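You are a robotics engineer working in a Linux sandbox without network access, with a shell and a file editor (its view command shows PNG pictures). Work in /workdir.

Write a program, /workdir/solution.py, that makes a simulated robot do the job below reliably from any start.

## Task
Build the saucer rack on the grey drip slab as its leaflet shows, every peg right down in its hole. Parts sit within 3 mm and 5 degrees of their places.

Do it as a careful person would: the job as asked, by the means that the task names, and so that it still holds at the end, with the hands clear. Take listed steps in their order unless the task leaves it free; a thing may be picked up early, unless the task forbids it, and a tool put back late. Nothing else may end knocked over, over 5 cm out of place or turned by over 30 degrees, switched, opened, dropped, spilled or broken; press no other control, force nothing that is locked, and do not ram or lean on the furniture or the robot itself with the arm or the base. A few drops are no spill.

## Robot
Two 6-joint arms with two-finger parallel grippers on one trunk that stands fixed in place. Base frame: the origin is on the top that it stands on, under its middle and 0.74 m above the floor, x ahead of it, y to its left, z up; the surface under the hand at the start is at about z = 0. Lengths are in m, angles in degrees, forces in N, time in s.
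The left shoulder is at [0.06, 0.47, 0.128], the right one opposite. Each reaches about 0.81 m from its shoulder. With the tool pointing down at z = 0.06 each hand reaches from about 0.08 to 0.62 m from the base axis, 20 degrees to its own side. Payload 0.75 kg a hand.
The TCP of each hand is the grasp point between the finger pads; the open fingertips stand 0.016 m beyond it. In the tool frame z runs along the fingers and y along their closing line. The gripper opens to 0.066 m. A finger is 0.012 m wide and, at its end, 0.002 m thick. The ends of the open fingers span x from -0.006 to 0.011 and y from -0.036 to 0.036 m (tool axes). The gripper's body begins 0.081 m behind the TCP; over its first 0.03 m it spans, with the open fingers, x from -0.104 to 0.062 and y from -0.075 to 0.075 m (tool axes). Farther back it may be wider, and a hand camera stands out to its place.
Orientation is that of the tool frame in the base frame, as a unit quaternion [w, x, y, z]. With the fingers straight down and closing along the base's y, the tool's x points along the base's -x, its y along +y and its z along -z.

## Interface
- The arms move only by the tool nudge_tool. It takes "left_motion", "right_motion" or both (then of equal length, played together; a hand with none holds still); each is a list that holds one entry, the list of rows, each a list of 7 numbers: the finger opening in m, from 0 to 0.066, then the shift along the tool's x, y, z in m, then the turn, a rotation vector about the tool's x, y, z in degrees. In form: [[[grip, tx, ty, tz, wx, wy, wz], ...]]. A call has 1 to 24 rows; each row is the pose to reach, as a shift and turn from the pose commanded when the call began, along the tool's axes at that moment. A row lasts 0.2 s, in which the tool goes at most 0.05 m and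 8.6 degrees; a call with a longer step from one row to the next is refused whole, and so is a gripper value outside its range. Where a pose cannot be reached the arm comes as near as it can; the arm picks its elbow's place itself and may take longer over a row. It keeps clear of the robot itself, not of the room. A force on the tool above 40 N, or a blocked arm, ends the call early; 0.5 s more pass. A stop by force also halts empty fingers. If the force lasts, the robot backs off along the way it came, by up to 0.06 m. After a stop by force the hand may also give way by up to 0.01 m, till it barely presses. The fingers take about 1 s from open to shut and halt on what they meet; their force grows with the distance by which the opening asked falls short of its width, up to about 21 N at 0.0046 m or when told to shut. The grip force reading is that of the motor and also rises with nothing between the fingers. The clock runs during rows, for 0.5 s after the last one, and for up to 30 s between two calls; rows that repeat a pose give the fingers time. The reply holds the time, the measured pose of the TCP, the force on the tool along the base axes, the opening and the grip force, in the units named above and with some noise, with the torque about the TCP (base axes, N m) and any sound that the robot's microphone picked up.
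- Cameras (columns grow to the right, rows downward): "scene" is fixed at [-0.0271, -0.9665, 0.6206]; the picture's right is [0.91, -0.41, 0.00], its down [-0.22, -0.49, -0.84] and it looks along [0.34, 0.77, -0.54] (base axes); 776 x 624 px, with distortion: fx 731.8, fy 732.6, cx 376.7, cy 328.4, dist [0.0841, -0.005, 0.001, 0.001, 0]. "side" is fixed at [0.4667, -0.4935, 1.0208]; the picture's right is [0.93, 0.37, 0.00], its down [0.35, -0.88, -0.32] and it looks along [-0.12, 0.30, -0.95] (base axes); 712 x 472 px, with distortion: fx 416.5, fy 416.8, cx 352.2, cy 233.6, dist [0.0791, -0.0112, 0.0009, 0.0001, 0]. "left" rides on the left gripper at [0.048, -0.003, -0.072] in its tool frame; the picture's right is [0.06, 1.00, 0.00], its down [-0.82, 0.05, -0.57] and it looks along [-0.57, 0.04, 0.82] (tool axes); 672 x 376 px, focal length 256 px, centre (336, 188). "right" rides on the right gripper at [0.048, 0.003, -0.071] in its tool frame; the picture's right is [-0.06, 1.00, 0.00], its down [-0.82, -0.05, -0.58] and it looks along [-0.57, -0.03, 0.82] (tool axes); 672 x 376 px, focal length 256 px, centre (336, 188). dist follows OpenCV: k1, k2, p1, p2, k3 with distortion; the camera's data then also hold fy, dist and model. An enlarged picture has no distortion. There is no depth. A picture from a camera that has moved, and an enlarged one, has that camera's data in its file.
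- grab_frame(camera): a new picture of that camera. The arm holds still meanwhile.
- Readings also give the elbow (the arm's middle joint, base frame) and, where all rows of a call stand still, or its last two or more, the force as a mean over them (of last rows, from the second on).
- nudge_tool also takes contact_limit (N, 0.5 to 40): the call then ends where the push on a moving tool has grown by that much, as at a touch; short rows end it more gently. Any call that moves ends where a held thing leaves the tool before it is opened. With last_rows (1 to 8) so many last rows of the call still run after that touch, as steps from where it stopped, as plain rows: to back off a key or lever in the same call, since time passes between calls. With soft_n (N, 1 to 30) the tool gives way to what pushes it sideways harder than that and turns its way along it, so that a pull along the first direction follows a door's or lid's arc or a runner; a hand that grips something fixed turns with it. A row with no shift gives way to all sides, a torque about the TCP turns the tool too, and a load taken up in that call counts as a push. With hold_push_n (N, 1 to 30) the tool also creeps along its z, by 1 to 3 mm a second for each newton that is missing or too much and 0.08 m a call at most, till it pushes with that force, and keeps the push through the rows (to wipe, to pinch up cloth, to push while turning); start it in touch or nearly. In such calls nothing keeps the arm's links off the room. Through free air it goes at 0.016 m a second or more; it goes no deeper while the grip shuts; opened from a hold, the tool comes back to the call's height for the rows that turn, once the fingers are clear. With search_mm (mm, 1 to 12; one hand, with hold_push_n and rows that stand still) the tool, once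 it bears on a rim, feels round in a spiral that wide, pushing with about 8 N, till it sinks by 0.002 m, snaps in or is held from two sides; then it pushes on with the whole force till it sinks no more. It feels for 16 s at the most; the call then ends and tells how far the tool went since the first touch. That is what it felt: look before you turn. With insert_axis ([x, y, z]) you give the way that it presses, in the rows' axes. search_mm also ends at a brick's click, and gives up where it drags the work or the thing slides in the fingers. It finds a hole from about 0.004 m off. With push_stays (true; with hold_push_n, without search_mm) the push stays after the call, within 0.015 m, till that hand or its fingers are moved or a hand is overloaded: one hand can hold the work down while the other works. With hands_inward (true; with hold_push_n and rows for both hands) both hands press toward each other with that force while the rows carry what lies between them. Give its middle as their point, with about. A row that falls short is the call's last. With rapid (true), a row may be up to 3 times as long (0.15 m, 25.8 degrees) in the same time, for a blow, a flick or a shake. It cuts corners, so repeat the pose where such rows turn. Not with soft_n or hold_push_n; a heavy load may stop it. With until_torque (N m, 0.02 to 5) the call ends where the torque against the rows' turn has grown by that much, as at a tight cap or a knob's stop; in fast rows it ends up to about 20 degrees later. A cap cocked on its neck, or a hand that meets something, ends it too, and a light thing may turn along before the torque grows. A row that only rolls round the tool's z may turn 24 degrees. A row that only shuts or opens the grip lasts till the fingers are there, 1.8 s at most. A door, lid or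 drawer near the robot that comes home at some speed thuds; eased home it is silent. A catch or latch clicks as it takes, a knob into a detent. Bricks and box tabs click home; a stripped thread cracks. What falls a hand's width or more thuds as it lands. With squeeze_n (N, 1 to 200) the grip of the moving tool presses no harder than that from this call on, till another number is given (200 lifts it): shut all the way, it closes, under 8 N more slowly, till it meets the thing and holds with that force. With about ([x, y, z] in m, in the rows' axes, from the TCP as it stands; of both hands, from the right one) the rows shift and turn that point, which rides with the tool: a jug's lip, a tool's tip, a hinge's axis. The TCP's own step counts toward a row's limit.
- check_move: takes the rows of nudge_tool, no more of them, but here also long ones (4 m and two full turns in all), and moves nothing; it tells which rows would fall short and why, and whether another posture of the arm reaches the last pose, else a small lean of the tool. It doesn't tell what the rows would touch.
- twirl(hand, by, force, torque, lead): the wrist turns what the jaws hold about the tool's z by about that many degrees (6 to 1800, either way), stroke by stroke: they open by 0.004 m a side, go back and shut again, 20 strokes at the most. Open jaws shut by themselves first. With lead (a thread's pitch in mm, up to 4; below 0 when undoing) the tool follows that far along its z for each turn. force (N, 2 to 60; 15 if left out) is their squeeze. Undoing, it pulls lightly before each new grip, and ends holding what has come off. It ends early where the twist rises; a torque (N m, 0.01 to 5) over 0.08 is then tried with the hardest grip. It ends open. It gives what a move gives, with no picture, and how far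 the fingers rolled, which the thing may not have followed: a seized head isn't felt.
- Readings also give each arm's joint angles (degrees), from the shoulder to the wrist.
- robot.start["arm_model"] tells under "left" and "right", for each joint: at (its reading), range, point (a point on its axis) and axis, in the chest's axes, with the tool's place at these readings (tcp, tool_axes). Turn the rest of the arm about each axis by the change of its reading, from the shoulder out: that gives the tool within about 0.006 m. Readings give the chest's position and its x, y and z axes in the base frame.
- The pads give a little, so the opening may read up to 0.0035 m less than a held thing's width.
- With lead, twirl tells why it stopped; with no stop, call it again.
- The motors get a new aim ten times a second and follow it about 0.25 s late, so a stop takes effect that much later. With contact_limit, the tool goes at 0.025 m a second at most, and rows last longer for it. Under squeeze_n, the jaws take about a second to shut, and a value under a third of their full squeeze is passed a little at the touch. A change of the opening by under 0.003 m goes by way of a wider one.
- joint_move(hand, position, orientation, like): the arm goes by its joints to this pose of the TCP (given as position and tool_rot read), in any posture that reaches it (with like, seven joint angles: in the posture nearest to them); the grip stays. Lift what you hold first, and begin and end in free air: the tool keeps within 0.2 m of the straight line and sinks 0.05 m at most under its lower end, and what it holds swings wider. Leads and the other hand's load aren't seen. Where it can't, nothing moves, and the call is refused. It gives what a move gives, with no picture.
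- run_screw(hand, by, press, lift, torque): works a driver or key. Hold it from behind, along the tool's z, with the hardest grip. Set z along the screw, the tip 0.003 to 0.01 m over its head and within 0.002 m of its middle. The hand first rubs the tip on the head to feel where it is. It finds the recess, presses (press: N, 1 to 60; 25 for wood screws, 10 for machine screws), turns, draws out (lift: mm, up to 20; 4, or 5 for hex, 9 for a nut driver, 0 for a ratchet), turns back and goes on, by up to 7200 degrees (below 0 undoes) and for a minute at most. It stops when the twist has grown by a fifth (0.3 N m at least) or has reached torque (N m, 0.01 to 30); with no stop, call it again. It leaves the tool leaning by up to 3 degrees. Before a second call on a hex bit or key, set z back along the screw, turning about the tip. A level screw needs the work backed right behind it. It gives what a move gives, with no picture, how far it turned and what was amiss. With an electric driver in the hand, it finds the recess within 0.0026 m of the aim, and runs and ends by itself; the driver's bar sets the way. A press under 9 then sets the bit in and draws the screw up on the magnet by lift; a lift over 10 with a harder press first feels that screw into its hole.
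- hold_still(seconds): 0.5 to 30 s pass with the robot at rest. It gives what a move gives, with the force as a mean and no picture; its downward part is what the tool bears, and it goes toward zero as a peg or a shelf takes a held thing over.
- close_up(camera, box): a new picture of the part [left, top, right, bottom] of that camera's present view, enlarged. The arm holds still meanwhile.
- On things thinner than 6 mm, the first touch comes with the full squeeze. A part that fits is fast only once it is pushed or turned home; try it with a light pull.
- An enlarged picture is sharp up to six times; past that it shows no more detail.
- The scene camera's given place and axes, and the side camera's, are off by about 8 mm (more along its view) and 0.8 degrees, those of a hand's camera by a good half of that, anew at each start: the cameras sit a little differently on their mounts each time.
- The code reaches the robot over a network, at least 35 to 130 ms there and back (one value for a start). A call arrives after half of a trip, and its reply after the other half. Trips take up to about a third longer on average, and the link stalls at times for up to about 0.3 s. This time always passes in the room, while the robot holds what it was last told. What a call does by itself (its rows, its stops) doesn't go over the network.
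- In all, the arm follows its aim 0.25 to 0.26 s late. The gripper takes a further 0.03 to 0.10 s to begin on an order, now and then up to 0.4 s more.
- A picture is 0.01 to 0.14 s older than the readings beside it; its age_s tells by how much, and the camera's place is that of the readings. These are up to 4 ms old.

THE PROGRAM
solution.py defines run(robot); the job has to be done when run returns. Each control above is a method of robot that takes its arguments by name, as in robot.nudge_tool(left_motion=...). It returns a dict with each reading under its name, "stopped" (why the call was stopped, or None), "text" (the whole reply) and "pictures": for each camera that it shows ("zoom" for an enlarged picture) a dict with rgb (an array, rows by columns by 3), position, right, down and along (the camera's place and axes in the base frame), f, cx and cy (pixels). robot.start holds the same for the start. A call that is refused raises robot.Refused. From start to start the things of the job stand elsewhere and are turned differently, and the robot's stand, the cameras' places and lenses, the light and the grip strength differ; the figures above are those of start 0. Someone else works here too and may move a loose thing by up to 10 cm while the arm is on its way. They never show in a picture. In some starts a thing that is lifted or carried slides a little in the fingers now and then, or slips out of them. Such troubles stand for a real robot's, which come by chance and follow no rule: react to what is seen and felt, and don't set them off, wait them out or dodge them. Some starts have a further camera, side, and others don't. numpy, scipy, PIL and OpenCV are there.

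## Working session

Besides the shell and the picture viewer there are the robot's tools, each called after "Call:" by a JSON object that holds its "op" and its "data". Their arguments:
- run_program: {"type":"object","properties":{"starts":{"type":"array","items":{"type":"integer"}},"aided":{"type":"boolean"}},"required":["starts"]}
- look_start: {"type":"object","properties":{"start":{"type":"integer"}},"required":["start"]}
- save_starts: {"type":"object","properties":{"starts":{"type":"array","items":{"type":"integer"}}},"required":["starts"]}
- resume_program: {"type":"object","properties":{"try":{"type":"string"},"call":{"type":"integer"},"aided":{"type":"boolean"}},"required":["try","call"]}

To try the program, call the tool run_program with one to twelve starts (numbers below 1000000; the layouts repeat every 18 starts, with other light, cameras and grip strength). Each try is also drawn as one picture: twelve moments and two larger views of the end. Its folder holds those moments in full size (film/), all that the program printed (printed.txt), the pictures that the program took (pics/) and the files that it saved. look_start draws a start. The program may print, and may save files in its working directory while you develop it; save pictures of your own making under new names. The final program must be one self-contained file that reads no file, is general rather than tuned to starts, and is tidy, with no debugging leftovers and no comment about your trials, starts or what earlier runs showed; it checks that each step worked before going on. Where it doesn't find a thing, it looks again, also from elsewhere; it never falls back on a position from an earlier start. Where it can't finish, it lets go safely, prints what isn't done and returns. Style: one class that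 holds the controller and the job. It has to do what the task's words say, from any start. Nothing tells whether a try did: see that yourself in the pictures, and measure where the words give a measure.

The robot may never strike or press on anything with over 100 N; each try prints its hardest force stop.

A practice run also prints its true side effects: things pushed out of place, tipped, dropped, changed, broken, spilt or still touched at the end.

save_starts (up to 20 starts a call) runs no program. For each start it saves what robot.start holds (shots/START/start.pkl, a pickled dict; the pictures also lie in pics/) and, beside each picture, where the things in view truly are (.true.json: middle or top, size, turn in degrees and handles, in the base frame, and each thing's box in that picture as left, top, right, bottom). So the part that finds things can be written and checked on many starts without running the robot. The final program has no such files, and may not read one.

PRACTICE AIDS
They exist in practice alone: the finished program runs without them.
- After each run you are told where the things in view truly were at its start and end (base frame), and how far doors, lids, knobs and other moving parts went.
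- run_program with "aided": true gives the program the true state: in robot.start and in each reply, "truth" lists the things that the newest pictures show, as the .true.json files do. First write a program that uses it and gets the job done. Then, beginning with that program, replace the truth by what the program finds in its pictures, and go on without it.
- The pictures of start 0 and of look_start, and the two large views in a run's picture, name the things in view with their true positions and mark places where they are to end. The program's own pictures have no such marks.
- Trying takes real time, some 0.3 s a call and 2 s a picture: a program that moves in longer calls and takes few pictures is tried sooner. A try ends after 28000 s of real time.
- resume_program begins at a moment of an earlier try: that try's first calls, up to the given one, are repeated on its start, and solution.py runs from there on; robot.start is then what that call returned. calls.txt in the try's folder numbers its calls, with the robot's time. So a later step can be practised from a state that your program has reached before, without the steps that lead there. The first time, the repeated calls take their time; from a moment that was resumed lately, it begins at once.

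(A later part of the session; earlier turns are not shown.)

```bash
cd /workdir; python3 - <<'EOF'
import pickle,numpy as np
np.set_printoptions(precision=4,suppress=True)
L=pickle.load(open('runs/004_start0/log.pkl','rb'))
for i,e in enumerate(L[1:70],1):
    if e.get('pic'): continue
    r=e['r']; h=e['h']
    extra=[l for l in r['text'].split('\n') if not l.startswith(('time_s','left_','right_','chest'))]
    print(i,e['cp'],r[h+'_position'],r[h+'_joint angles'],r['stopped'],extra)
print(list(L[5]['r']))
EOF
```

```text
1 [0.3  0.05 0.24] [0.3007, 0.0484, 0.2335] [60.3, 30.0, 0.0, 45.5, 0.1, 106.4, 60.0] None ["left joints allow a turn about the tool's z of: [230.0, -110.0]"]
2 [0.36 0.35 0.24] [0.3609, 0.3487, 0.2362] [21.8, -5.6, 0.0, 95.0, 0.2, 92.2, 21.4] None ["left joints allow a turn about the tool's z of: [190.0, -150.0]"]
3 [ 0.33 -0.42  0.16] [0.3322, -0.4193, 0.1639] [10.2, -14.4, 0.0, 117.9, 0.6, 76.0, 33.9] None ["right joints allow a turn about the tool's z of: [140.0, -200.0]"]
5 [ 0.33 -0.42  0.16] [0.3304, -0.4194, 0.1601] [10.2, -14.3, 0.0, 118.5, 0.5, 75.6, -55.6] None ["right joints allow a turn about the tool's z of: [230.0, -120.0]"]
7 [ 0.33 -0.42  0.16] [0.3302, -0.419, 0.1599] [10.2, -14.3, 0.0, 118.6, 0.7, 75.5, -11.4] None ["right joints allow a turn about the tool's z of: [180.0, -160.0]"]
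9 [ 0.33 -0.42  0.22] [0.3275, -0.4191, 0.2131] [10.3, -15.5, 0.0, 109.4, 0.7, 87.3, 9.8] None ["right joints allow a turn about the tool's z of: [160.0, -180.0]"]
10 [ 0.26 -0.2   0.22] [0.2597, -0.2032, 0.2184] [41.7, 8.2, 0.0, 86.5, 20.4, 107.4, 43.9] None ["right joints allow a turn about the tool's z of: [130.0, -220.0]"]
11 [ 0.26 -0.2   0.2 ] [0.2612, -0.2011, 0.2027] [41.7, 8.6, 0.0, 89.0, 20.3, 104.0, 43.0] None ["right joints allow a turn about the tool's z of: [130.0, -210.0]"]
15 [ 0.26 -0.2   0.22] [0.2598, -0.2032, 0.2155] [41.7, 8.6, 0.0, 86.7, 20.4, 107.4, 43.8] None ["right joints allow a turn about the tool's z of: [130.0, -220.0]"]
16 [ 0.39 -0.2   0.22] [0.387, -0.1996, 0.2195] [33.3, 28.7, 0.0, 54.2, 15.4, 118.1, 38.0] None ["right joints allow a turn about the tool's z of: [130.0, -210.0]"]
17 [ 0.39 -0.2   0.12] [0.3911, -0.1969, 0.1244] [33.2, 29.7, 0.0, 70.6, 13.8, 100.3, 33.3] None ["right joints allow a turn about the tool's z of: [140.0, -200.0]"]
22 [ 0.39 -0.2   0.22] [0.3902, -0.1984, 0.2114] [33.2, 30.0, 0.0, 53.8, 15.1, 118.0, 37.5] None ["right joints allow a turn about the tool's z of: [130.0, -210.0]"]
23 [ 0.372 -0.43   0.22 ] [0.3748, -0.4268, 0.2166] [1.0, 6.8, 0.0, 87.4, 11.4, 109.0, 26.6] None ["right joints allow a turn about the tool's z of: [140.0, -200.0]"]
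24 [ 0.372 -0.43   0.1  ] [0.3739, -0.4273, 0.1023] [0.9, 11.4, 0.0, 103.6, 10.9, 87.5, 22.5] None ["right joints allow a turn about the tool's z of: [150.0, -190.0]"]
27 [ 0.372 -0.43   0.22 ] [0.3706, -0.429, 0.213] [0.7, 6.6, 0.0, 88.7, 11.3, 108.9, 25.5] None ["right joints allow a turn about the tool's z of: [140.0, -200.0]"]
28 [0.3  0.04 0.22] [0.3281, -0.1426, 0.2209] [49.8, 32.9, 0.0, 46.7, 2.2, 125.5, 5.2] None ['right hand out of reach, approached as far as the arm can: row 10 (row 10: joint 5 at its end (1 is at the shoulder); short by 0.006 m and 1.0 degrees)', "right joints allow a turn about the tool's z of: [170.0, -180.0]"]
29 [0.3  0.04 0.2 ] [0.3309, -0.1404, 0.1958] [49.9, 32.7, 0.0, 51.8, 1.9, 120.5, 4.6] None ["right joints allow a turn about the tool's z of: [170.0, -180.0]"]
32 [0.3  0.04 0.22] [0.329, -0.1429, 0.2175] [49.8, 32.9, 0.0, 47.4, 1.9, 124.9, 4.6] None ["right joints allow a turn about the tool's z of: [170.0, -180.0]"]
33 [ 0.17 -0.27  0.22] [0.0211, -0.275, 0.2172] [82.5, -30.9, 0.0, 122.8, 18.7, 90.6, 81.1] None ["right joints allow a turn about the tool's z of: [90.0, -250.0]"]
34 [ 0.17 -0.27  0.2 ] [0.0211, -0.2747, 0.1984] [82.6, -30.9, 0.0, 126.3, 18.7, 86.9, 80.5] None ["right joints allow a turn about the tool's z of: [90.0, -250.0]"]
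37 [ 0.17 -0.27  0.22] [0.0206, -0.2774, 0.2118] [82.5, -30.9, 0.0, 123.9, 18.7, 90.3, 81.2] None ["right joints allow a turn about the tool's z of: [90.0, -250.0]"]
38 [ 0.17 -0.27  0.22] [0.0204, -0.2778, 0.2136] [102.4, -31.0, 0.0, 121.5, -0.9, 89.6, 153.6] None ["right joints allow a turn about the tool's z of: [20.0, -330.0]"]
39 [ 0.3092 -0.2406  0.1737] [0.1393, -0.3505, 0.1727] [34.4, -42.4, 0.0, 137.1, 15.7, 87.6, 92.1] None ["right joints allow a turn about the tool's z of: [80.0, -260.0]"]
41 [ 0.3049 -0.1395  0.2189] [0.2029, -0.2776, 0.214] [39.9, -23.5, 0.0, 117.5, 16.2, 86.5, 69.4] None ["right joints allow a turn about the tool's z of: [100.0, -240.0]"]
43 [ 0.34   -0.2926  0.2357] [0.126, -0.408, 0.2333] [7.9, -50.6, 0.0, 129.1, 16.1, 108.5, 65.7] None ["right joints allow a turn about the tool's z of: [110.0, -240.0]"]
45 [ 0.262  -0.207   0.1725] [0.1276, -0.2939, 0.1713] [56.9, -35.8, 0.0, 133.3, 11.6, 78.5, 110.2] None ["right joints allow a turn about the tool's z of: [60.0, -280.0]"]
47 [ 0.3062 -0.2156  0.2597] [0.1499, -0.3309, 0.2552] [43.3, -34.4, 0.0, 116.5, 11.7, 102.3, 75.3] None ["right joints allow a turn about the tool's z of: [100.0, -250.0]"]
49 [ 0.3164 -0.2144  0.1822] [0.1629, -0.3346, 0.1824] [42.7, -37.5, 0.0, 131.8, 8.6, 84.7, 78.4] None ["right joints allow a turn about the tool's z of: [90.0, -250.0]"]
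51 [ 0.288  -0.1043  0.2541] [0.2174, -0.2399, 0.251] [49.3, -17.4, 0.0, 104.3, 8.9, 90.0, 97.4] None ["right joints allow a turn about the tool's z of: [70.0, -270.0]"]
53 [ 0.3032 -0.2257  0.2052] [0.148, -0.3331, 0.2031] [56.6, -37.7, 0.0, 127.5, 0.5, 90.4, 89.5] None ["right joints allow a turn about the tool's z of: [80.0, -260.0]"]
55 [ 0.3032 -0.2257  0.2052] [0.1469, -0.3339, 0.2037] [57.5, -38.9, 0.0, 128.0, -0.1, 90.0, 60.9] None ["right joints allow a turn about the tool's z of: [110.0, -230.0]"]
56 [ 0.2318 -0.1168  0.2408] [0.1692, -0.2103, 0.2388] [60.2, -6.0, 0.0, 96.6, 10.2, 103.4, 23.1] None ["right joints allow a turn about the tool's z of: [150.0, -190.0]"]
58 [ 0.2671 -0.2669  0.2105] [0.0911, -0.3398, 0.2101] [70.4, -45.1, 0.0, 129.9, 4.2, 93.9, 15.7] None ["right joints allow a turn about the tool's z of: [160.0, -190.0]"]
60 [ 0.2766 -0.2563  0.1782] [0.1036, -0.3375, 0.1779] [73.1, -41.5, 0.0, 134.3, -0.9, 89.0, 24.5] None ["right joints allow a turn about the tool's z of: [150.0, -200.0]"]
62 [ 0.2479 -0.0927  0.2029] [0.1954, -0.2027, 0.2008] [62.5, -3.5, 0.0, 100.1, 1.0, 94.7, 28.3] None ["right joints allow a turn about the tool's z of: [140.0, -200.0]"]
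64 [ 0.2817 -0.09    0.215 ] [0.2217, -0.2221, 0.2082] [58.4, -3.9, 0.0, 99.2, -2.2, 96.9, 15.2] None ["right joints allow a turn about the tool's z of: [160.0, -190.0]"]
66 [ 0.3529 -0.1988  0.2382] [0.2001, -0.3493, 0.2362] [44.1, -28.2, 0.0, 115.6, -3.2, 100.1, -2.1] None ["right joints allow a turn about the tool's z of: [170.0, -170.0]"]
68 [ 0.2781 -0.1384  0.234 ] [0.1876, -0.2599, 0.229] [60.9, -22.8, 0.0, 112.7, -2.6, 88.1, 2.0] None ["right joints allow a turn about the tool's z of: [170.0, -170.0]"]
['stopped', 'text', 'time_s', 'left_position', 'left_tool_rot', 'left_wrist_force', 'left_mean force', 'left_ft_torque', 'left_finger_gap', 'left_finger_force', 'left_joint angles', 'left_elbow', 'right_position', 'right_tool_rot', 'right_wrist_force', 'right_mean force', 'right_ft_torque', 'right_finger_gap', 'right_finger_force', 'right_joint angles', 'right_elbow', "right joints allow a turn about the tool's z of", 'chest position', 'chest axes']
```

```bash
cd /workdir
cat > kin.py <<'EOF'
import numpy as np
from scipy.spatial.transform import Rotation as Ro
np.set_printoptions(precision=4,suppress=True,linewidth=200)
def q2R(q): return Ro.from_quat([q[1],q[2],q[3],q[0]]).as_matrix()
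def rot(w):
    a=np.linalg.norm(w)
    if a<1e-12: return np.eye(3)
    k=w/a; K=np.array([[0,-k[2],k[1]],[k[2],0,-k[0]],[-k[1],k[0],0]])
    return np.eye(3)+np.sin(a)*K+(1-np.cos(a))*K@K
def logR(R): return Ro.from_matrix(R).as_rotvec()
J=[0,1,3,4,5,6]
class Kin:
    def __init__(s,m):
        s.at=np.radians(m['at'])[J]; s.pt=np.array(m['point'])[J]+[0,0,0.128]; s.ax=np.array(m['axis'])[J]
        s.ax/=np.linalg.norm(s.ax,axis=1)[:,None]
        s.p0=np.array(m['tcp'])+[0,0,0.128]; U,_,V=np.linalg.svd(np.array(m['tool_axes']).T); s.R0=U@V
    def fk(s,q,full=False):
        R=np.eye(3); t=np.zeros(3); A=[];P=[]
        for i in range(6):
            A.append(R@s.ax[i]); P.append(R@s.pt[i]+t)
            Ri=rot(s.ax[i]*(q[i]-s.at[i])); t=t+R@(s.pt[i]-Ri@s.pt[i]); R=R@Ri
        if full: return R@s.p0+t,R@s.R0,np.array(A),np.array(P)
        return R@s.p0+t,R@s.R0
    def ik(s,p,R,q):
        q=q.copy()
        for _ in range(30):
            pp,RR,A,P=s.fk(q,True)
            e=np.r_[p-pp,logR(R@RR.T)]
            if np.abs(e).max()<1e-8: break
            Jm=np.vstack([np.cross(A,pp-P).T,A.T])
            q+=np.clip(np.linalg.solve(Jm,e),-.3,.3)
        return q
EOF
python3 - <<'EOF'
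import sys; sys.path.insert(0,'/workdir')
from kin import *
import pickle
L=pickle.load(open('/workdir/runs/004_start0/log.pkl','rb'))
K=Kin(L[0]['start']['arm_model']['right'])
p,R,A,P=K.fk(np.zeros(6),True); print(p,R,A,P,sep='\n')
E=[]
for e in L[1:]:
    if e.get('pic') or e['h']!='right': continue
    r=e['r']; q=np.radians(r['right_joint angles'])[J]
    p,R=K.fk(q)
    E.append(np.r_[(p-r['right_position'])*1000,np.degrees(logR(R@q2R(r['right_tool_rot']).T))])
E=np.array(E); print(E.mean(0),E.std(0))
L=pickle.load(open('/workdir/runs/003_start0/log.pkl','rb'))
for e in L[2:]:
    if e.get('pic') or e['h']!='right': continue
    r=e['r']; q=np.radians(r['right_joint angles'])[J]
    qc=K.ik(e['cp'],e['cR'],q); qm=K.ik(np.array(r['right_position']),q2R(r['right_tool_rot']),q)
    print(np.degrees(qc).round(2),np.degrees(qm-qc).round(2),np.degrees(q-qc).round(2))
import cv2,glob
f=sorted(glob.glob('/workdir/runs/004_start0/pics/*zoom.png'))
print(f)
ims=[cv2.imread(x) for x in f]
g=lambda im:np.clip(255*(im/255.)**0.55,0,255).astype(np.uint8)
cv2.imwrite('/workdir/pics/t.png',np.hstack([g(i)[:,80:700] for i in ims[:3]]))
cv2.imwrite('/workdir/pics/t2.png',np.vstack([np.hstack(ims[i:i+2]) for i in (3,5,7)]))
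EOF
```

```text
[ 0.1195 -0.47    0.9277]
[[ 1.     -0.0007 -0.0007]
 [ 0.0007  1.     -0.    ]
 [ 0.0007  0.      1.    ]]
[[ 0.      0.      1.    ]
 [ 0.0001  1.      0.    ]
 [ 0.0001  1.      0.    ]
 [ 0.0001  0.      1.    ]
 [ 0.0001  1.     -0.    ]
 [ 0.0001 -0.      1.    ]]
[[ 0.06   -0.47    0.08  ]
 [ 0.06   -0.47    0.128 ]
 [ 0.1196 -0.47    0.4281]
 [ 0.1196 -0.47    0.628 ]
 [ 0.1196 -0.47    0.728 ]
 [ 0.1196 -0.47    0.8327]]
[ 0.0022 -0.0288  0.0194 -0.0036  0.0039 -0.0206] [0.2227 0.1917 0.2314 0.0573 0.0609 0.0651]
[50.81 -2.01 88.23  0.03 93.81 50.76] [-0.36 -0.23 -0.67 -0.05  0.42 -0.48] [-0.41 -0.29 -0.63 -0.03  0.29 -0.46]
[50.81 -2.01 88.23  0.03 93.81 50.76] [-0.35 -0.25 -0.59 -0.05  0.36 -0.47] [-0.31 -0.29 -0.63 -0.03  0.29 -0.46]
[50.56 -1.77 87.95  0.03 93.85 50.51] [-0.12 -0.39 -0.22 -0.05  0.12 -0.23] [-0.06 -0.33 -0.25 -0.03  0.25 -0.21]
[50.31 -1.52 87.66  0.03 93.89 50.26] [ 0.16 -0.18 -0.03 -0.09  0.14  0.03] [ 0.19 -0.18  0.04 -0.03  0.11  0.04]
[50.06 -1.28 87.37  0.03 93.93 50.01] [ 0.4  -0.27  0.3  -0.07  0.06  0.28] [ 0.44 -0.22  0.23 -0.03  0.07  0.29]
[49.81 -1.03 87.08  0.03 93.98 49.76] [ 0.42 -0.08  0.24 -0.13  0.17  0.3 ] [ 0.39 -0.07  0.32 -0.03  0.12  0.24]
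[50.06 -1.28 87.37  0.03 93.93 50.01] [ 0.16  0.19 -0.08 -0.13  0.24  0.03] [ 0.14  0.18 -0.07 -0.03  0.17 -0.01]
[50.31 -1.52 87.66  0.03 93.89 50.26] [-0.14  0.36 -0.29 -0.06  0.18 -0.26] [-0.11  0.42 -0.26 -0.03  0.21 -0.26]
[50.56 -1.77 87.95  0.03 93.85 50.51] [-0.2   0.62 -0.39 -0.13  0.1  -0.33] [-0.26  0.57 -0.35 -0.03  0.05 -0.31]
[50.81 -2.01 88.23  0.03 93.81 50.76] [-0.19  0.85 -0.6  -0.04  0.15 -0.19] [-0.21  0.81 -0.53 -0.03  0.09 -0.16]
[51.07 -2.25 88.51  0.04 93.77 51.02] [-0.19  0.85 -0.57 -0.04  0.13 -0.2 ] [-0.17  0.85 -0.61 -0.04  0.13 -0.22]
[51.33 -2.49 88.79  0.04 93.73 51.28] [-0.19  0.89 -0.67 -0.04  0.19 -0.19] [-0.13  0.89 -0.59 -0.04  0.17 -0.18]
[51.59 -2.73 89.06  0.04 93.69 51.54] [-0.19  0.83 -0.54 -0.04  0.12 -0.19] [-0.19  0.83 -0.56 -0.04  0.21 -0.24]
[51.85 -2.97 89.33  0.04 93.66 51.8 ] [-0.17  0.83 -0.52 -0.03  0.1  -0.29] [-0.15  0.87 -0.63 -0.04  0.24 -0.2 ]
[51.59 -2.73 89.06  0.04 93.69 51.54] [ 0.1   0.58 -0.22 -0.03  0.04 -0.01] [ 0.11  0.63 -0.26 -0.04  0.21  0.06]
[51.33 -2.49 88.79  0.04 93.73 51.28] [ 0.37  0.42 -0.02 -0.03  0.02  0.25] [ 0.37  0.39  0.01 -0.04  0.07  0.32]
[51.07 -2.25 88.51  0.04 93.77 51.02] [ 0.31  0.18  0.2  -0.11  0.13  0.3 ] [ 0.33  0.15  0.19 -0.14  0.03  0.28]
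[50.81 -2.01 88.23  0.03 93.81 50.76] [ 0.33 -0.04  0.41 -0.11  0.13  0.32] [ 0.29 -0.09  0.47 -0.13  0.09  0.34]
[51.02 -1.71 87.88  0.04 93.86 50.97] [ 0.17 -0.18  0.6  -0.11  0.09  0.16] [ 0.08 -0.19  0.62 -0.14  0.04  0.13]
[51.23 -1.42 87.53  0.04 93.91 51.18] [-0.07 -0.18  0.56 -0.11  0.12 -0.07] [-0.13 -0.28  0.67 -0.14 -0.01 -0.08]
[51.43 -1.11 87.18  0.04 93.96 51.38] [-0.24 -0.25  0.51 -0.13  0.08 -0.25] [-0.23 -0.29  0.52 -0.14  0.04 -0.28]
[51.63 -0.81 86.82  0.04 94.02 51.58] [-0.21 -0.31  0.59 -0.13  0.05 -0.22] [-0.23 -0.29  0.58 -0.14 -0.02 -0.28]
[51.43 -1.11 87.18  0.04 93.96 51.38] [-0.    0.01  0.22 -0.13  0.11 -0.01] [-0.03  0.01  0.22 -0.14  0.04 -0.08]
[51.23 -1.42 87.53  0.04 93.91 51.18] [ 0.2   0.31 -0.14 -0.13  0.16  0.19] [ 0.17  0.32 -0.13 -0.14  0.09  0.12]
[51.02 -1.71 87.88  0.04 93.86 50.97] [ 0.41  0.58 -0.43 -0.12  0.19  0.4 ] [ 0.38  0.61 -0.48 -0.14  0.14  0.33]
[50.81 -2.01 88.23  0.03 93.81 50.76] [ 0.38  0.62 -0.26 -0.04  0.06  0.38] [ 0.39  0.71 -0.43 -0.13  0.09  0.44]
[50.6  -2.31 88.57  0.03 93.76 50.55] [ 0.41  0.87 -0.57 -0.04  0.11  0.41] [ 0.4   0.91 -0.67 -0.13  0.14  0.45]
[50.39 -2.6  88.92  0.03 93.71 50.34] [ 0.44  0.81 -0.54 -0.04  0.14  0.44] [ 0.51  0.9  -0.62 -0.13  0.19  0.46]
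[50.18 -2.9  89.25  0.03 93.67 50.13] [ 0.44  0.8  -0.52 -0.04  0.13  0.44] [ 0.52  0.8  -0.55 -0.13  0.23  0.47]
[49.97 -3.19 89.59  0.03 93.63 49.92] [ 0.5   0.82 -0.57 -0.04  0.17  0.38] [ 0.53  0.79 -0.59 -0.13  0.27  0.48]
[50.18 -2.9  89.25  0.03 93.67 50.13] [ 0.28  0.51 -0.22 -0.04  0.12  0.16] [ 0.32  0.5  -0.25 -0.13  0.23  0.27]
[50.39 -2.6  88.92  0.03 93.71 50.34] [ 0.06  0.22  0.12 -0.04  0.08 -0.05] [ 0.11  0.2   0.08 -0.13  0.19  0.06]
[50.6  -2.31 88.57  0.03 93.76 50.55] [-0.14 -0.04  0.39 -0.04  0.06 -0.26] [-0.1  -0.09  0.43 -0.13  0.04 -0.15]
[50.81 -2.01 88.23  0.03 93.81 50.76] [-0.18 -0.34  0.68 -0.04  0.07 -0.19] [-0.11 -0.39  0.67 -0.13 -0.01 -0.16]
[50.81 -1.99 87.82  0.04 94.19 50.76] [-0.19 -0.32  0.67 -0.06 -0.11 -0.19] [-0.11 -0.31  0.68 -0.14 -0.09 -0.16]
[50.81 -1.96 87.4   0.04 94.58 50.76] [-0.14 -0.34  0.74 -0.06 -0.15 -0.14] [-0.11 -0.24  0.7  -0.14 -0.18 -0.16]
[50.81 -1.92 86.98  0.04 94.97 50.76] [-0.13 -0.27  0.56 -0.06 -0.04 -0.14] [-0.11 -0.28  0.52 -0.14  0.03 -0.16]
[50.81 -1.89 86.55  0.04 95.36 50.76] [-0.14 -0.29  0.62 -0.06 -0.09 -0.15] [-0.11 -0.21  0.55 -0.14  0.04 -0.16]
[50.81 -1.92 86.98  0.04 94.97 50.76] [-0.1  -0.22  0.12 -0.16  0.11 -0.11] [-0.11 -0.18  0.12 -0.14  0.13 -0.16]
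[50.81 -1.96 87.4   0.04 94.58 50.76] [-0.1  -0.18 -0.32 -0.12  0.11 -0.11] [-0.11 -0.14 -0.3  -0.14  0.12 -0.16]
[50.81 -1.99 87.82  0.04 94.19 50.76] [-0.04 -0.06 -0.56 -0.21  0.15 -0.05] [-0.11 -0.11 -0.52 -0.14  0.11 -0.16]
[50.81 -2.01 88.23  0.03 93.81 50.76] [-0.03 -0.09 -0.62 -0.21  0.24 -0.05] [-0.11 -0.09 -0.63 -0.13  0.19 -0.16]
[50.81 -2.04 88.64  0.03 93.42 50.76] [-0.06 -0.11 -0.41 -0.12  0.12 -0.07] [-0.11 -0.06 -0.44 -0.13  0.18 -0.16]
[50.81 -2.06 89.05  0.03 93.03 50.76] [-0.05 -0.04 -0.59 -0.19  0.32 -0.06] [-0.11 -0.04 -0.65 -0.13  0.37 -0.16]
[50.81 -2.08 89.45  0.03 92.65 50.76] [-0.02  0.01 -0.7  -0.12  0.29 -0.03] [-0.11 -0.02 -0.65 -0.13  0.25 -0.16]
[50.81 -2.09 89.85  0.03 92.26 50.76] [-0.09  0.05 -0.76 -0.12  0.32 -0.1 ] [-0.11 -0.01 -0.75 -0.13  0.34 -0.06]
[50.81 -2.08 89.45  0.03 92.65 50.76] [-0.09  0.   -0.31 -0.1   0.07 -0.1 ] [-0.01 -0.02 -0.35 -0.13  0.15 -0.06]
[50.81 -2.06 89.05  0.03 93.03 50.76] [-0.02 -0.03  0.1  -0.15  0.11 -0.14] [-0.01 -0.04  0.05 -0.13  0.17 -0.06]
[50.81 -2.04 88.64  0.03 93.42 50.76] [-0.03  0.03  0.37 -0.11  0.1  -0.15] [-0.01 -0.06  0.46 -0.13 -0.02 -0.06]
[50.81 -2.01 88.23  0.03 93.81 50.76] [-0.04  0.05  0.22 -0.11  0.24 -0.16] [-0.01 -0.09  0.37 -0.13  0.09 -0.06]
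[50.81 -2.01 88.23  0.03 93.81 50.76] [-0.03 -0.06  0.38 -0.15 -0.14 -0.15] [-0.01  0.01  0.27 -0.13 -0.11 -0.06]
[50.81 -2.01 88.23  0.03 93.81 50.76] [-0.04 -0.01  0.28 -0.06 -0.02 -0.15] [-0.01  0.01  0.27 -0.03 -0.01 -0.06]
[ 54.85  -4.34 106.26   0.04  78.1   54.79] [ 0.    0.78 -0.69 -0.2   0.19  0.16] [-0.05  0.84 -0.76 -0.24  0.2   0.11]
[46.26  4.11 98.47 14.34 91.52 44.8 ] [ 0.36 -0.23  0.39 -0.19 -0.23  0.45] [ 0.34 -0.21  0.33 -0.14 -0.22  0.4 ]
[ 65.72 -10.1  114.8  -19.6   68.02  71.9 ] [-0.27  0.37 -0.21  0.15 -0.04 -0.06] [-0.32  0.4  -0.2   0.2   0.08 -0.1 ]
[ 50.84  -1.01 102.41  -0.03  78.63 -39.21] [ 0.28 -0.22  0.61 -0.1  -0.26  0.3 ] [ 0.26 -0.19  0.59 -0.07 -0.23  0.31]
[ 50.81  -1.01 102.41   0.04  78.62  50.75] [ 0.09 -0.02  0.2   0.02 -0.02 -0.6 ] [ 0.09 -0.09  0.29 -0.04 -0.02 -0.65]
[ 50.82  -1.03 102.44   0.03  78.55 140.76] [ 0.1  -0.04  0.2  -0.12 -0.15 -0.04] [ 0.08 -0.07  0.16 -0.03 -0.15 -0.06]
['/workdir/runs/004_start0/pics/005_zoom.png', '/workdir/runs/004_start0/pics/007_zoom.png', '/workdir/runs/004_start0/pics/010_zoom.png', '/workdir/runs/004_start0/pics/015_zoom.png', '/workdir/runs/004_start0/pics/016_zoom.png', '/workdir/runs/004_start0/pics/022_zoom.png', '/workdir/runs/004_start0/pics/023_zoom.png', '/workdir/runs/004_start0/pics/024_zoom.png', '/workdir/runs/004_start0/pics/030_zoom.png', '/workdir/runs/004_start0/pics/036_zoom.png', '/workdir/runs/004_start0/pics/042_zoom.png']
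```

View /workdir/pics/t.png

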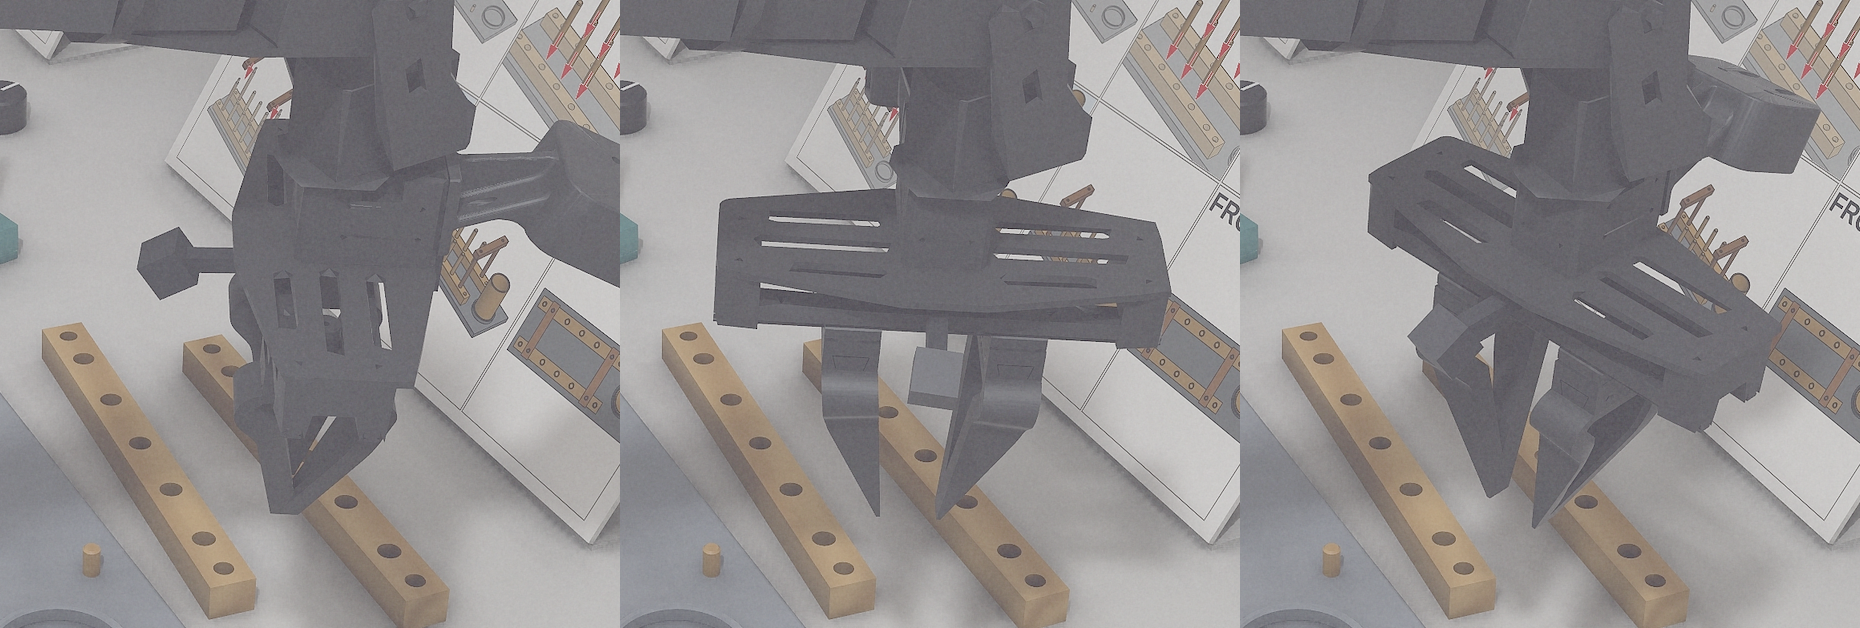

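View /workdir/pics/t2.png

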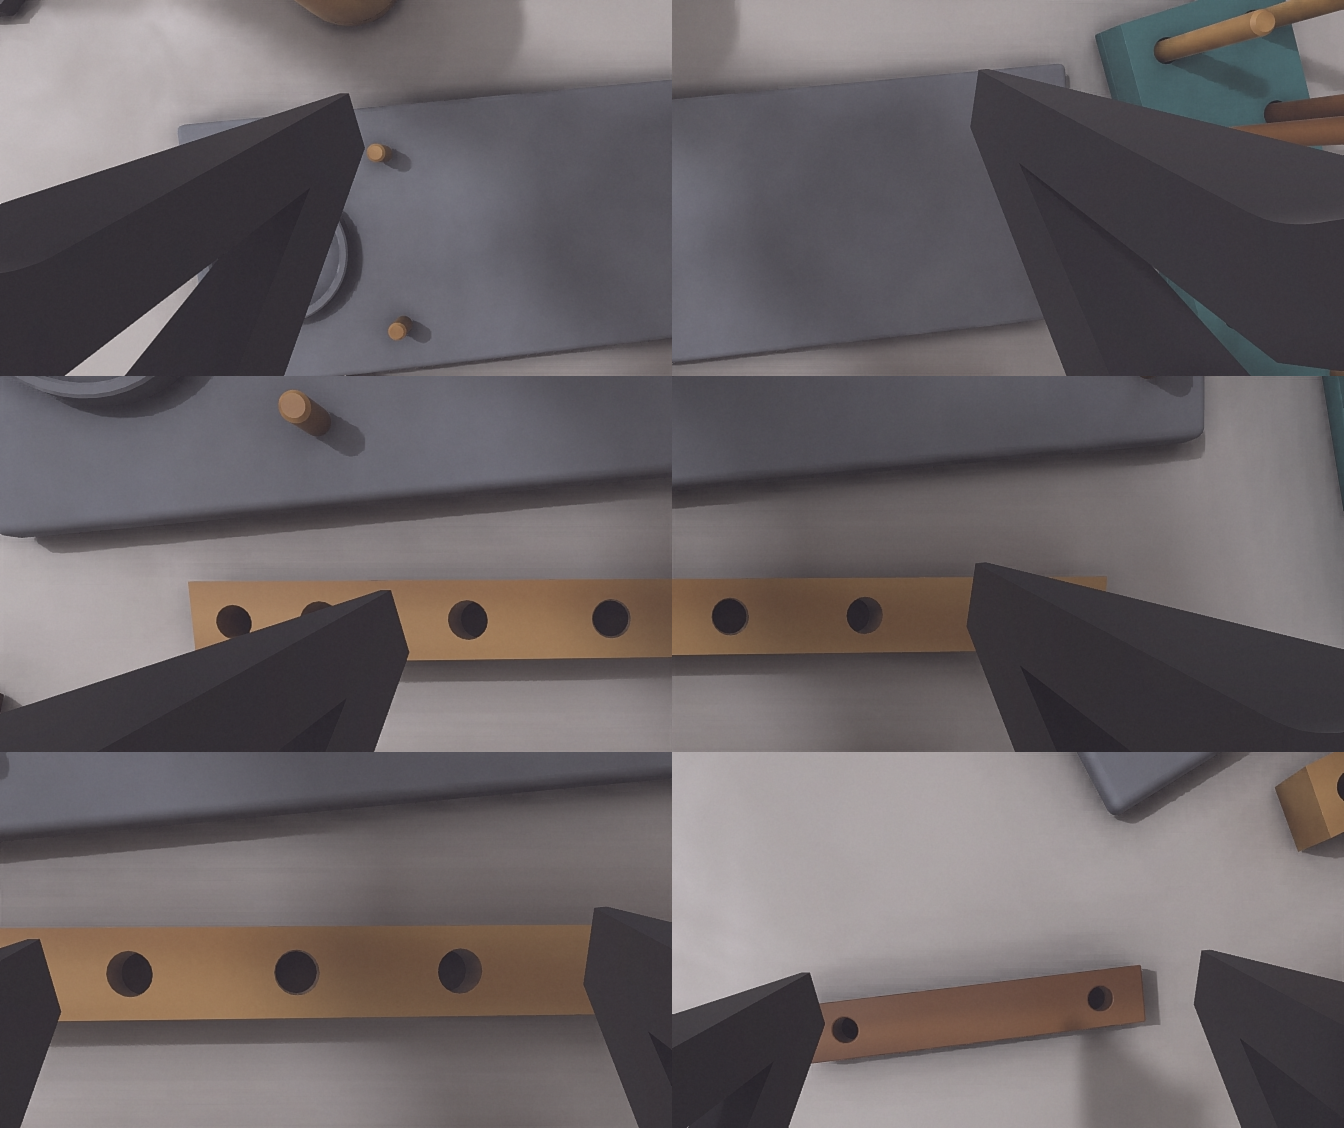

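```bash
cd /workdir
python3 - <<'EOF'
import cv2,json,numpy as np
np.set_printoptions(precision=1,suppress=True,linewidth=200)
c=json.load(open('/workdir/runs/002_start0/pics/006_zoom.json'))
K=np.array([[c['f'],0,c['cx']],[0,c['f'],c['cy']],[0,0,1]])
obj=np.array([[-158,-62,12],[-158,62,12],[158,62,12],[158,-62,12]],float)
img=np.array([[108,141],[371,77],[702,502],[385,600]],float)
ok,r,t=cv2.solvePnP(obj,img,K,None)
R=cv2.Rodrigues(r)[0]; C=(-R.T@t).ravel(); print(C,c['position'])
def bp(u,z):
    d=R.T@np.linalg.solve(K,[*u,1]); return C+d*(z-C[2])/d[2]
for u in [(168,120),(339,80),(344,394),(539,340)]: print('pin top',bp(u,26))
for u in [(168,147),(339,107),(344,424),(539,370)]: print('pin base',bp(u,12))
for u in [(411,466),(589,464),(500,411),(500,520)]: print('ring',bp(u,18))
for u in [(511,92),(529,118),(561,166),(594,217),(630,271),(669,328),(692,363),(480,83),(527,76),(730,377),(677,387)]: print('rail',bp(u,18))
EOF
```

```text
[ 765.8 -299.2  632.4] [-0.0271, -0.9665, 0.6206]
pin top [-141.7  -39.2   26. ]
pin top [-141.2   40.6   26. ]
pin top [ 64.2 -39.1  26. ]
pin top [64.8 41.  26. ]
pin base [-142.   -40.1   12. ]
pin base [-141.   40.   12.]
pin base [ 64.5 -39.7  12. ]
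pin base [65.5 40.8 12. ]
ring [103.4 -28.8  18. ]
ring [129.1  30.7  18. ]
ring [88.4 13.8 18. ]
ring [143.1 -11.4  18. ]
rail [-111.8  111.3   18. ]
rail [-89.2 109.5  18. ]
rail [-49.4 105.8  18. ]
rail [ -9.7 101.8  18. ]
rail [30.  98.2 18. ]
rail [69.6 94.9 18. ]
rail [92.6 92.7 18. ]
rail [-124.5  101.8   18. ]
rail [-121.1  123.5   18. ]
rail [106.1 101.8  18. ]
rail [103.1  80.6  18. ]
```

```bash
cd /workdir; python3 - <<'EOF'
import pickle,numpy as np,cv2
np.set_printoptions(precision=2,suppress=True,linewidth=200)
def white(rgb):
    x=rgb.reshape(-1,3).astype(float); y=x.sum(1); return np.median(x[y>np.percentile(y,75)],0)
L=pickle.load(open('runs/004_start0/log.pkl','rb'))
W=[]
for e in L[1:]:
    if e.get('pic') and 'right' in e['r']['pictures']:
        w=white(e['r']['pictures']['right']['rgb']); W.append([w[1],w[0]/w[1],w[2]/w[1]])
print(np.array(W)[::8].T)
ims=[]
for s in range(18):
    d=pickle.load(open(f'shots/{s}/start.pkl','rb')); rgb=d['pictures']['right']['rgb']
    w=white(rgb); x=cv2.GaussianBlur(rgb.astype(np.float32),(0,0),1)/w
    f=x[330:370,100:160].reshape(-1,3)
    print(s,w,'finger',np.median(f,0),'noise',(rgb[330:370,100:160].astype(float)-cv2.blur(rgb.astype(np.float32),(5,5))[330:370,100:160]).std((0,1)))
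    l=np.log(x+0.02)
    a=l[...,0]-l[...,2]; b=l[...,1]-(l[...,0]+l[...,2])/2
    if s in(0,8,12,15,11,4):
        ims.append(np.hstack([np.clip(x*200,0,255)[:250,:,::-1],cv2.applyColorMap(np.clip((a+0.4)/1.4*255,0,255).astype(np.uint8),cv2.COLORMAP_TURBO)[:250]]).astype(np.uint8))
cv2.imwrite('pics/t.png',np.vstack(ims))
EOF
```

```text
[[159.   170.   180.   174.   177.   173.   165.   159.   162.   164.  ]
 [  1.05   1.05   1.05   1.05   1.05   1.04   1.05   1.04   1.04   1.04]
 [  1.01   1.01   1.01   1.     1.01   1.01   1.01   1.     1.     1.  ]]
0 [181. 172. 173.] finger [0.26 0.25 0.29] noise [1.   0.99 0.96]
1 [167. 156. 144.] finger [0.29 0.29 0.34] noise [5.67 5.53 5.4 ]
2 [152. 150. 148.] finger [0.31 0.3  0.34] noise [4.42 4.43 4.39]
3 [196. 181. 167.] finger [0.29 0.29 0.34] noise [6.44 6.22 5.96]
4 [190. 177. 163.] finger [0.29 0.28 0.32] noise [1.89 1.85 1.85]
5 [173. 169. 159.] finger [0.87 0.85 0.87] noise [5.95 5.86 5.68]
6 [155. 144. 129.] finger [0.3  0.29 0.34] noise [4.08 3.92 3.68]
7 [169. 151. 135.] finger [0.28 0.27 0.31] noise [1.92 1.89 1.89]
8 [186. 160. 146.] finger [0.27 0.25 0.28] noise [1.61 1.6  1.58]
9 [196. 182. 163.] finger [0.28 0.28 0.31] noise [6.37 6.14 5.85]
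10 [166. 160. 153.] finger [0.29 0.29 0.33] noise [2.4  2.33 2.38]
11 [155. 144. 133.] finger [0.28 0.28 0.33] noise [4.   3.88 3.7 ]
12 [125. 134. 140.] finger [0.3  0.29 0.32] noise [3.98 4.08 4.1 ]
13 [182. 172. 159.] finger [0.31 0.31 0.35] noise [7.27 7.14 6.92]
14 [180. 177. 172.] finger [0.27 0.27 0.3 ] noise [5.79 5.73 5.64]
15 [186. 169. 151.] finger [0.35 0.35 0.38] noise [3.72 3.55 3.37]
16 [137. 133. 128.] finger [0.31 0.31 0.36] noise [4.77 4.71 4.6 ]
17 [182. 178. 175.] finger [0.29 0.28 0.3 ] noise [4.03 3.98 3.96]
```

View /workdir/pics/t.png

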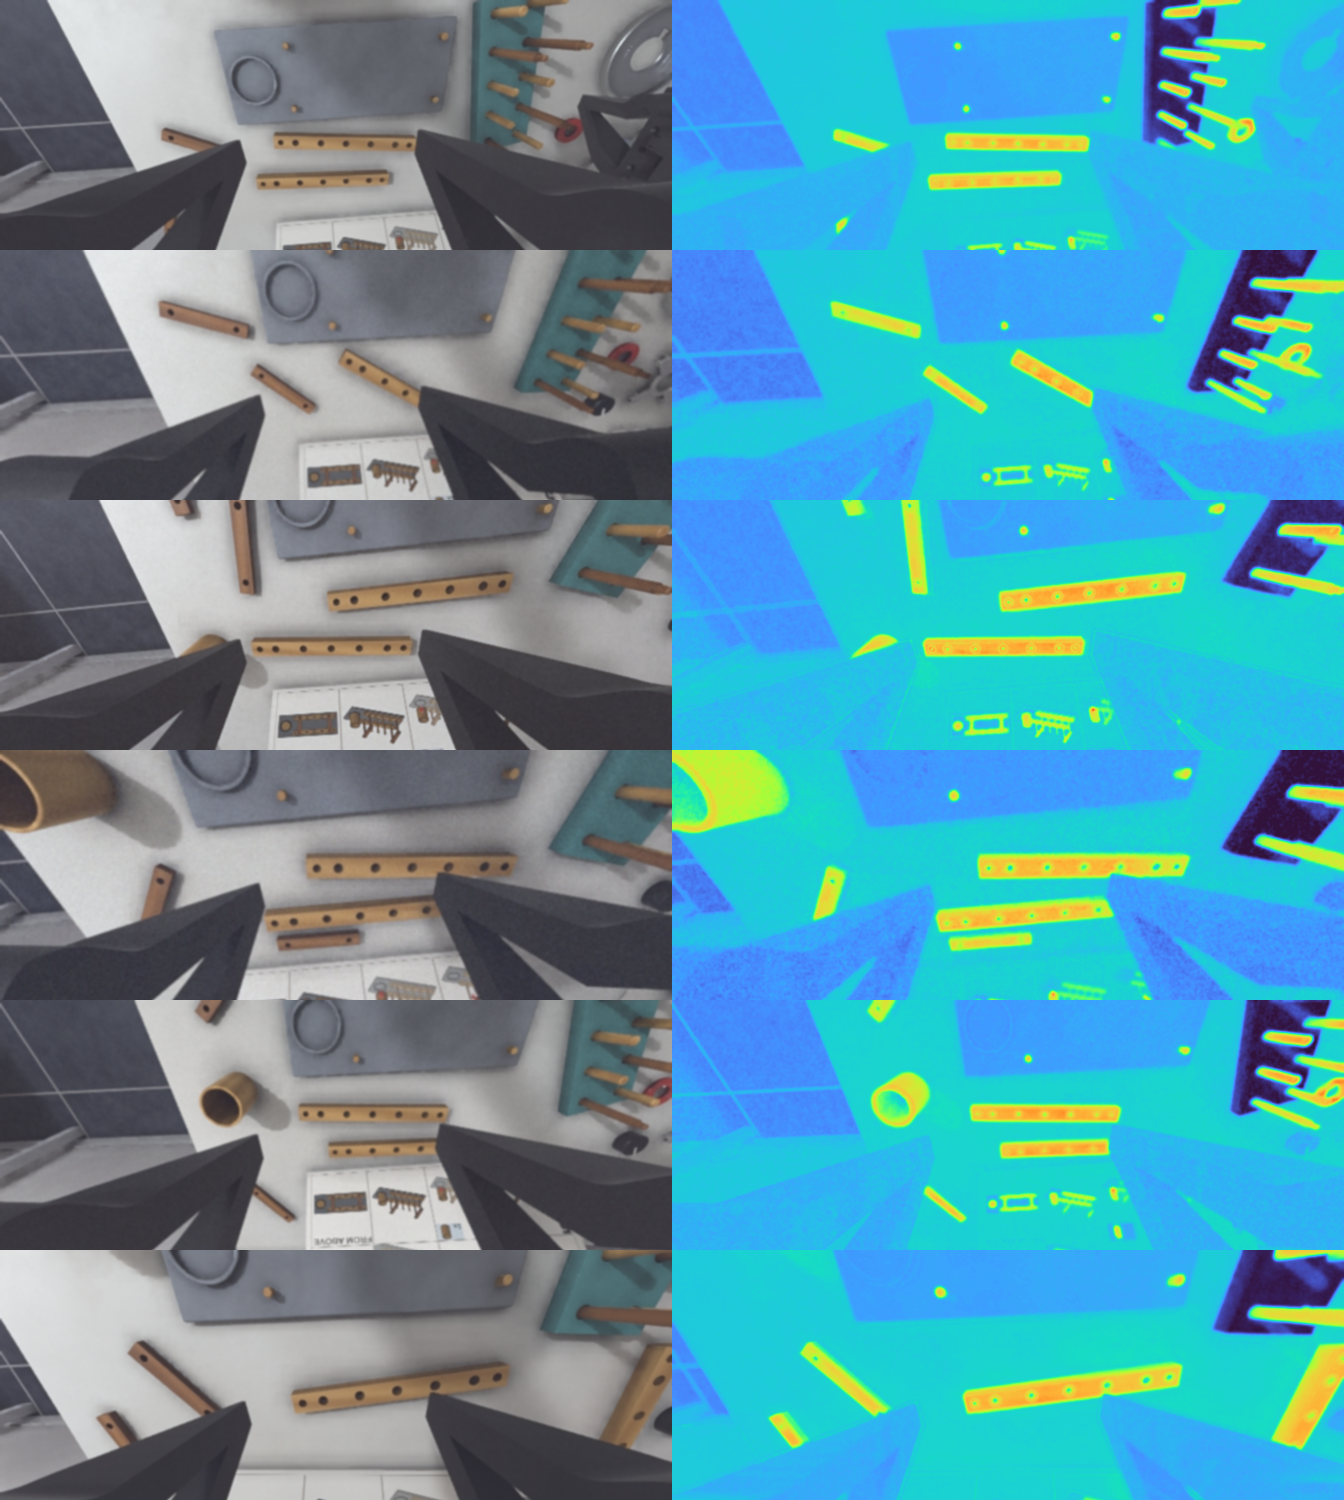

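```bash
cd /workdir; python3 - <<'EOF'
import pickle,numpy as np,cv2
L=pickle.load(open('runs/003_start0/log.pkl','rb'))
P=[(L[i-1]['r'].get('right_finger_gap'),e['r']['pictures']['right']['rgb']) for i,e in enumerate(L) if e.get('pic')]
print([p[0] for p in P])
out=[]
for g,rgb in P[:3]:
    im=np.clip((rgb[110:,:,::-1].astype(float)-30)*4,0,255).astype(np.uint8)
    im=cv2.resize(im,None,fx=2,fy=2,interpolation=cv2.INTER_CUBIC)
    for x in range(0,672,50): cv2.line(im,(2*x,0),(2*x,8),(0,0,255),1); cv2.putText(im,str(x),(2*x+2,20),0,.4,(0,0,255))
    for y in range(150,376,50): cv2.line(im,(0,2*(y-110)),(8,2*(y-110)),(0,0,255),1); cv2.putText(im,str(y),(10,2*(y-110)),0,.4,(0,0,255))
    out.append(im)
cv2.imwrite('pics/t.png',np.vstack(out))
EOF
```

```text
[0.066, 0.03, 0.0, 0.066, 0.066, 0.066, 0.066, 0.066]
```

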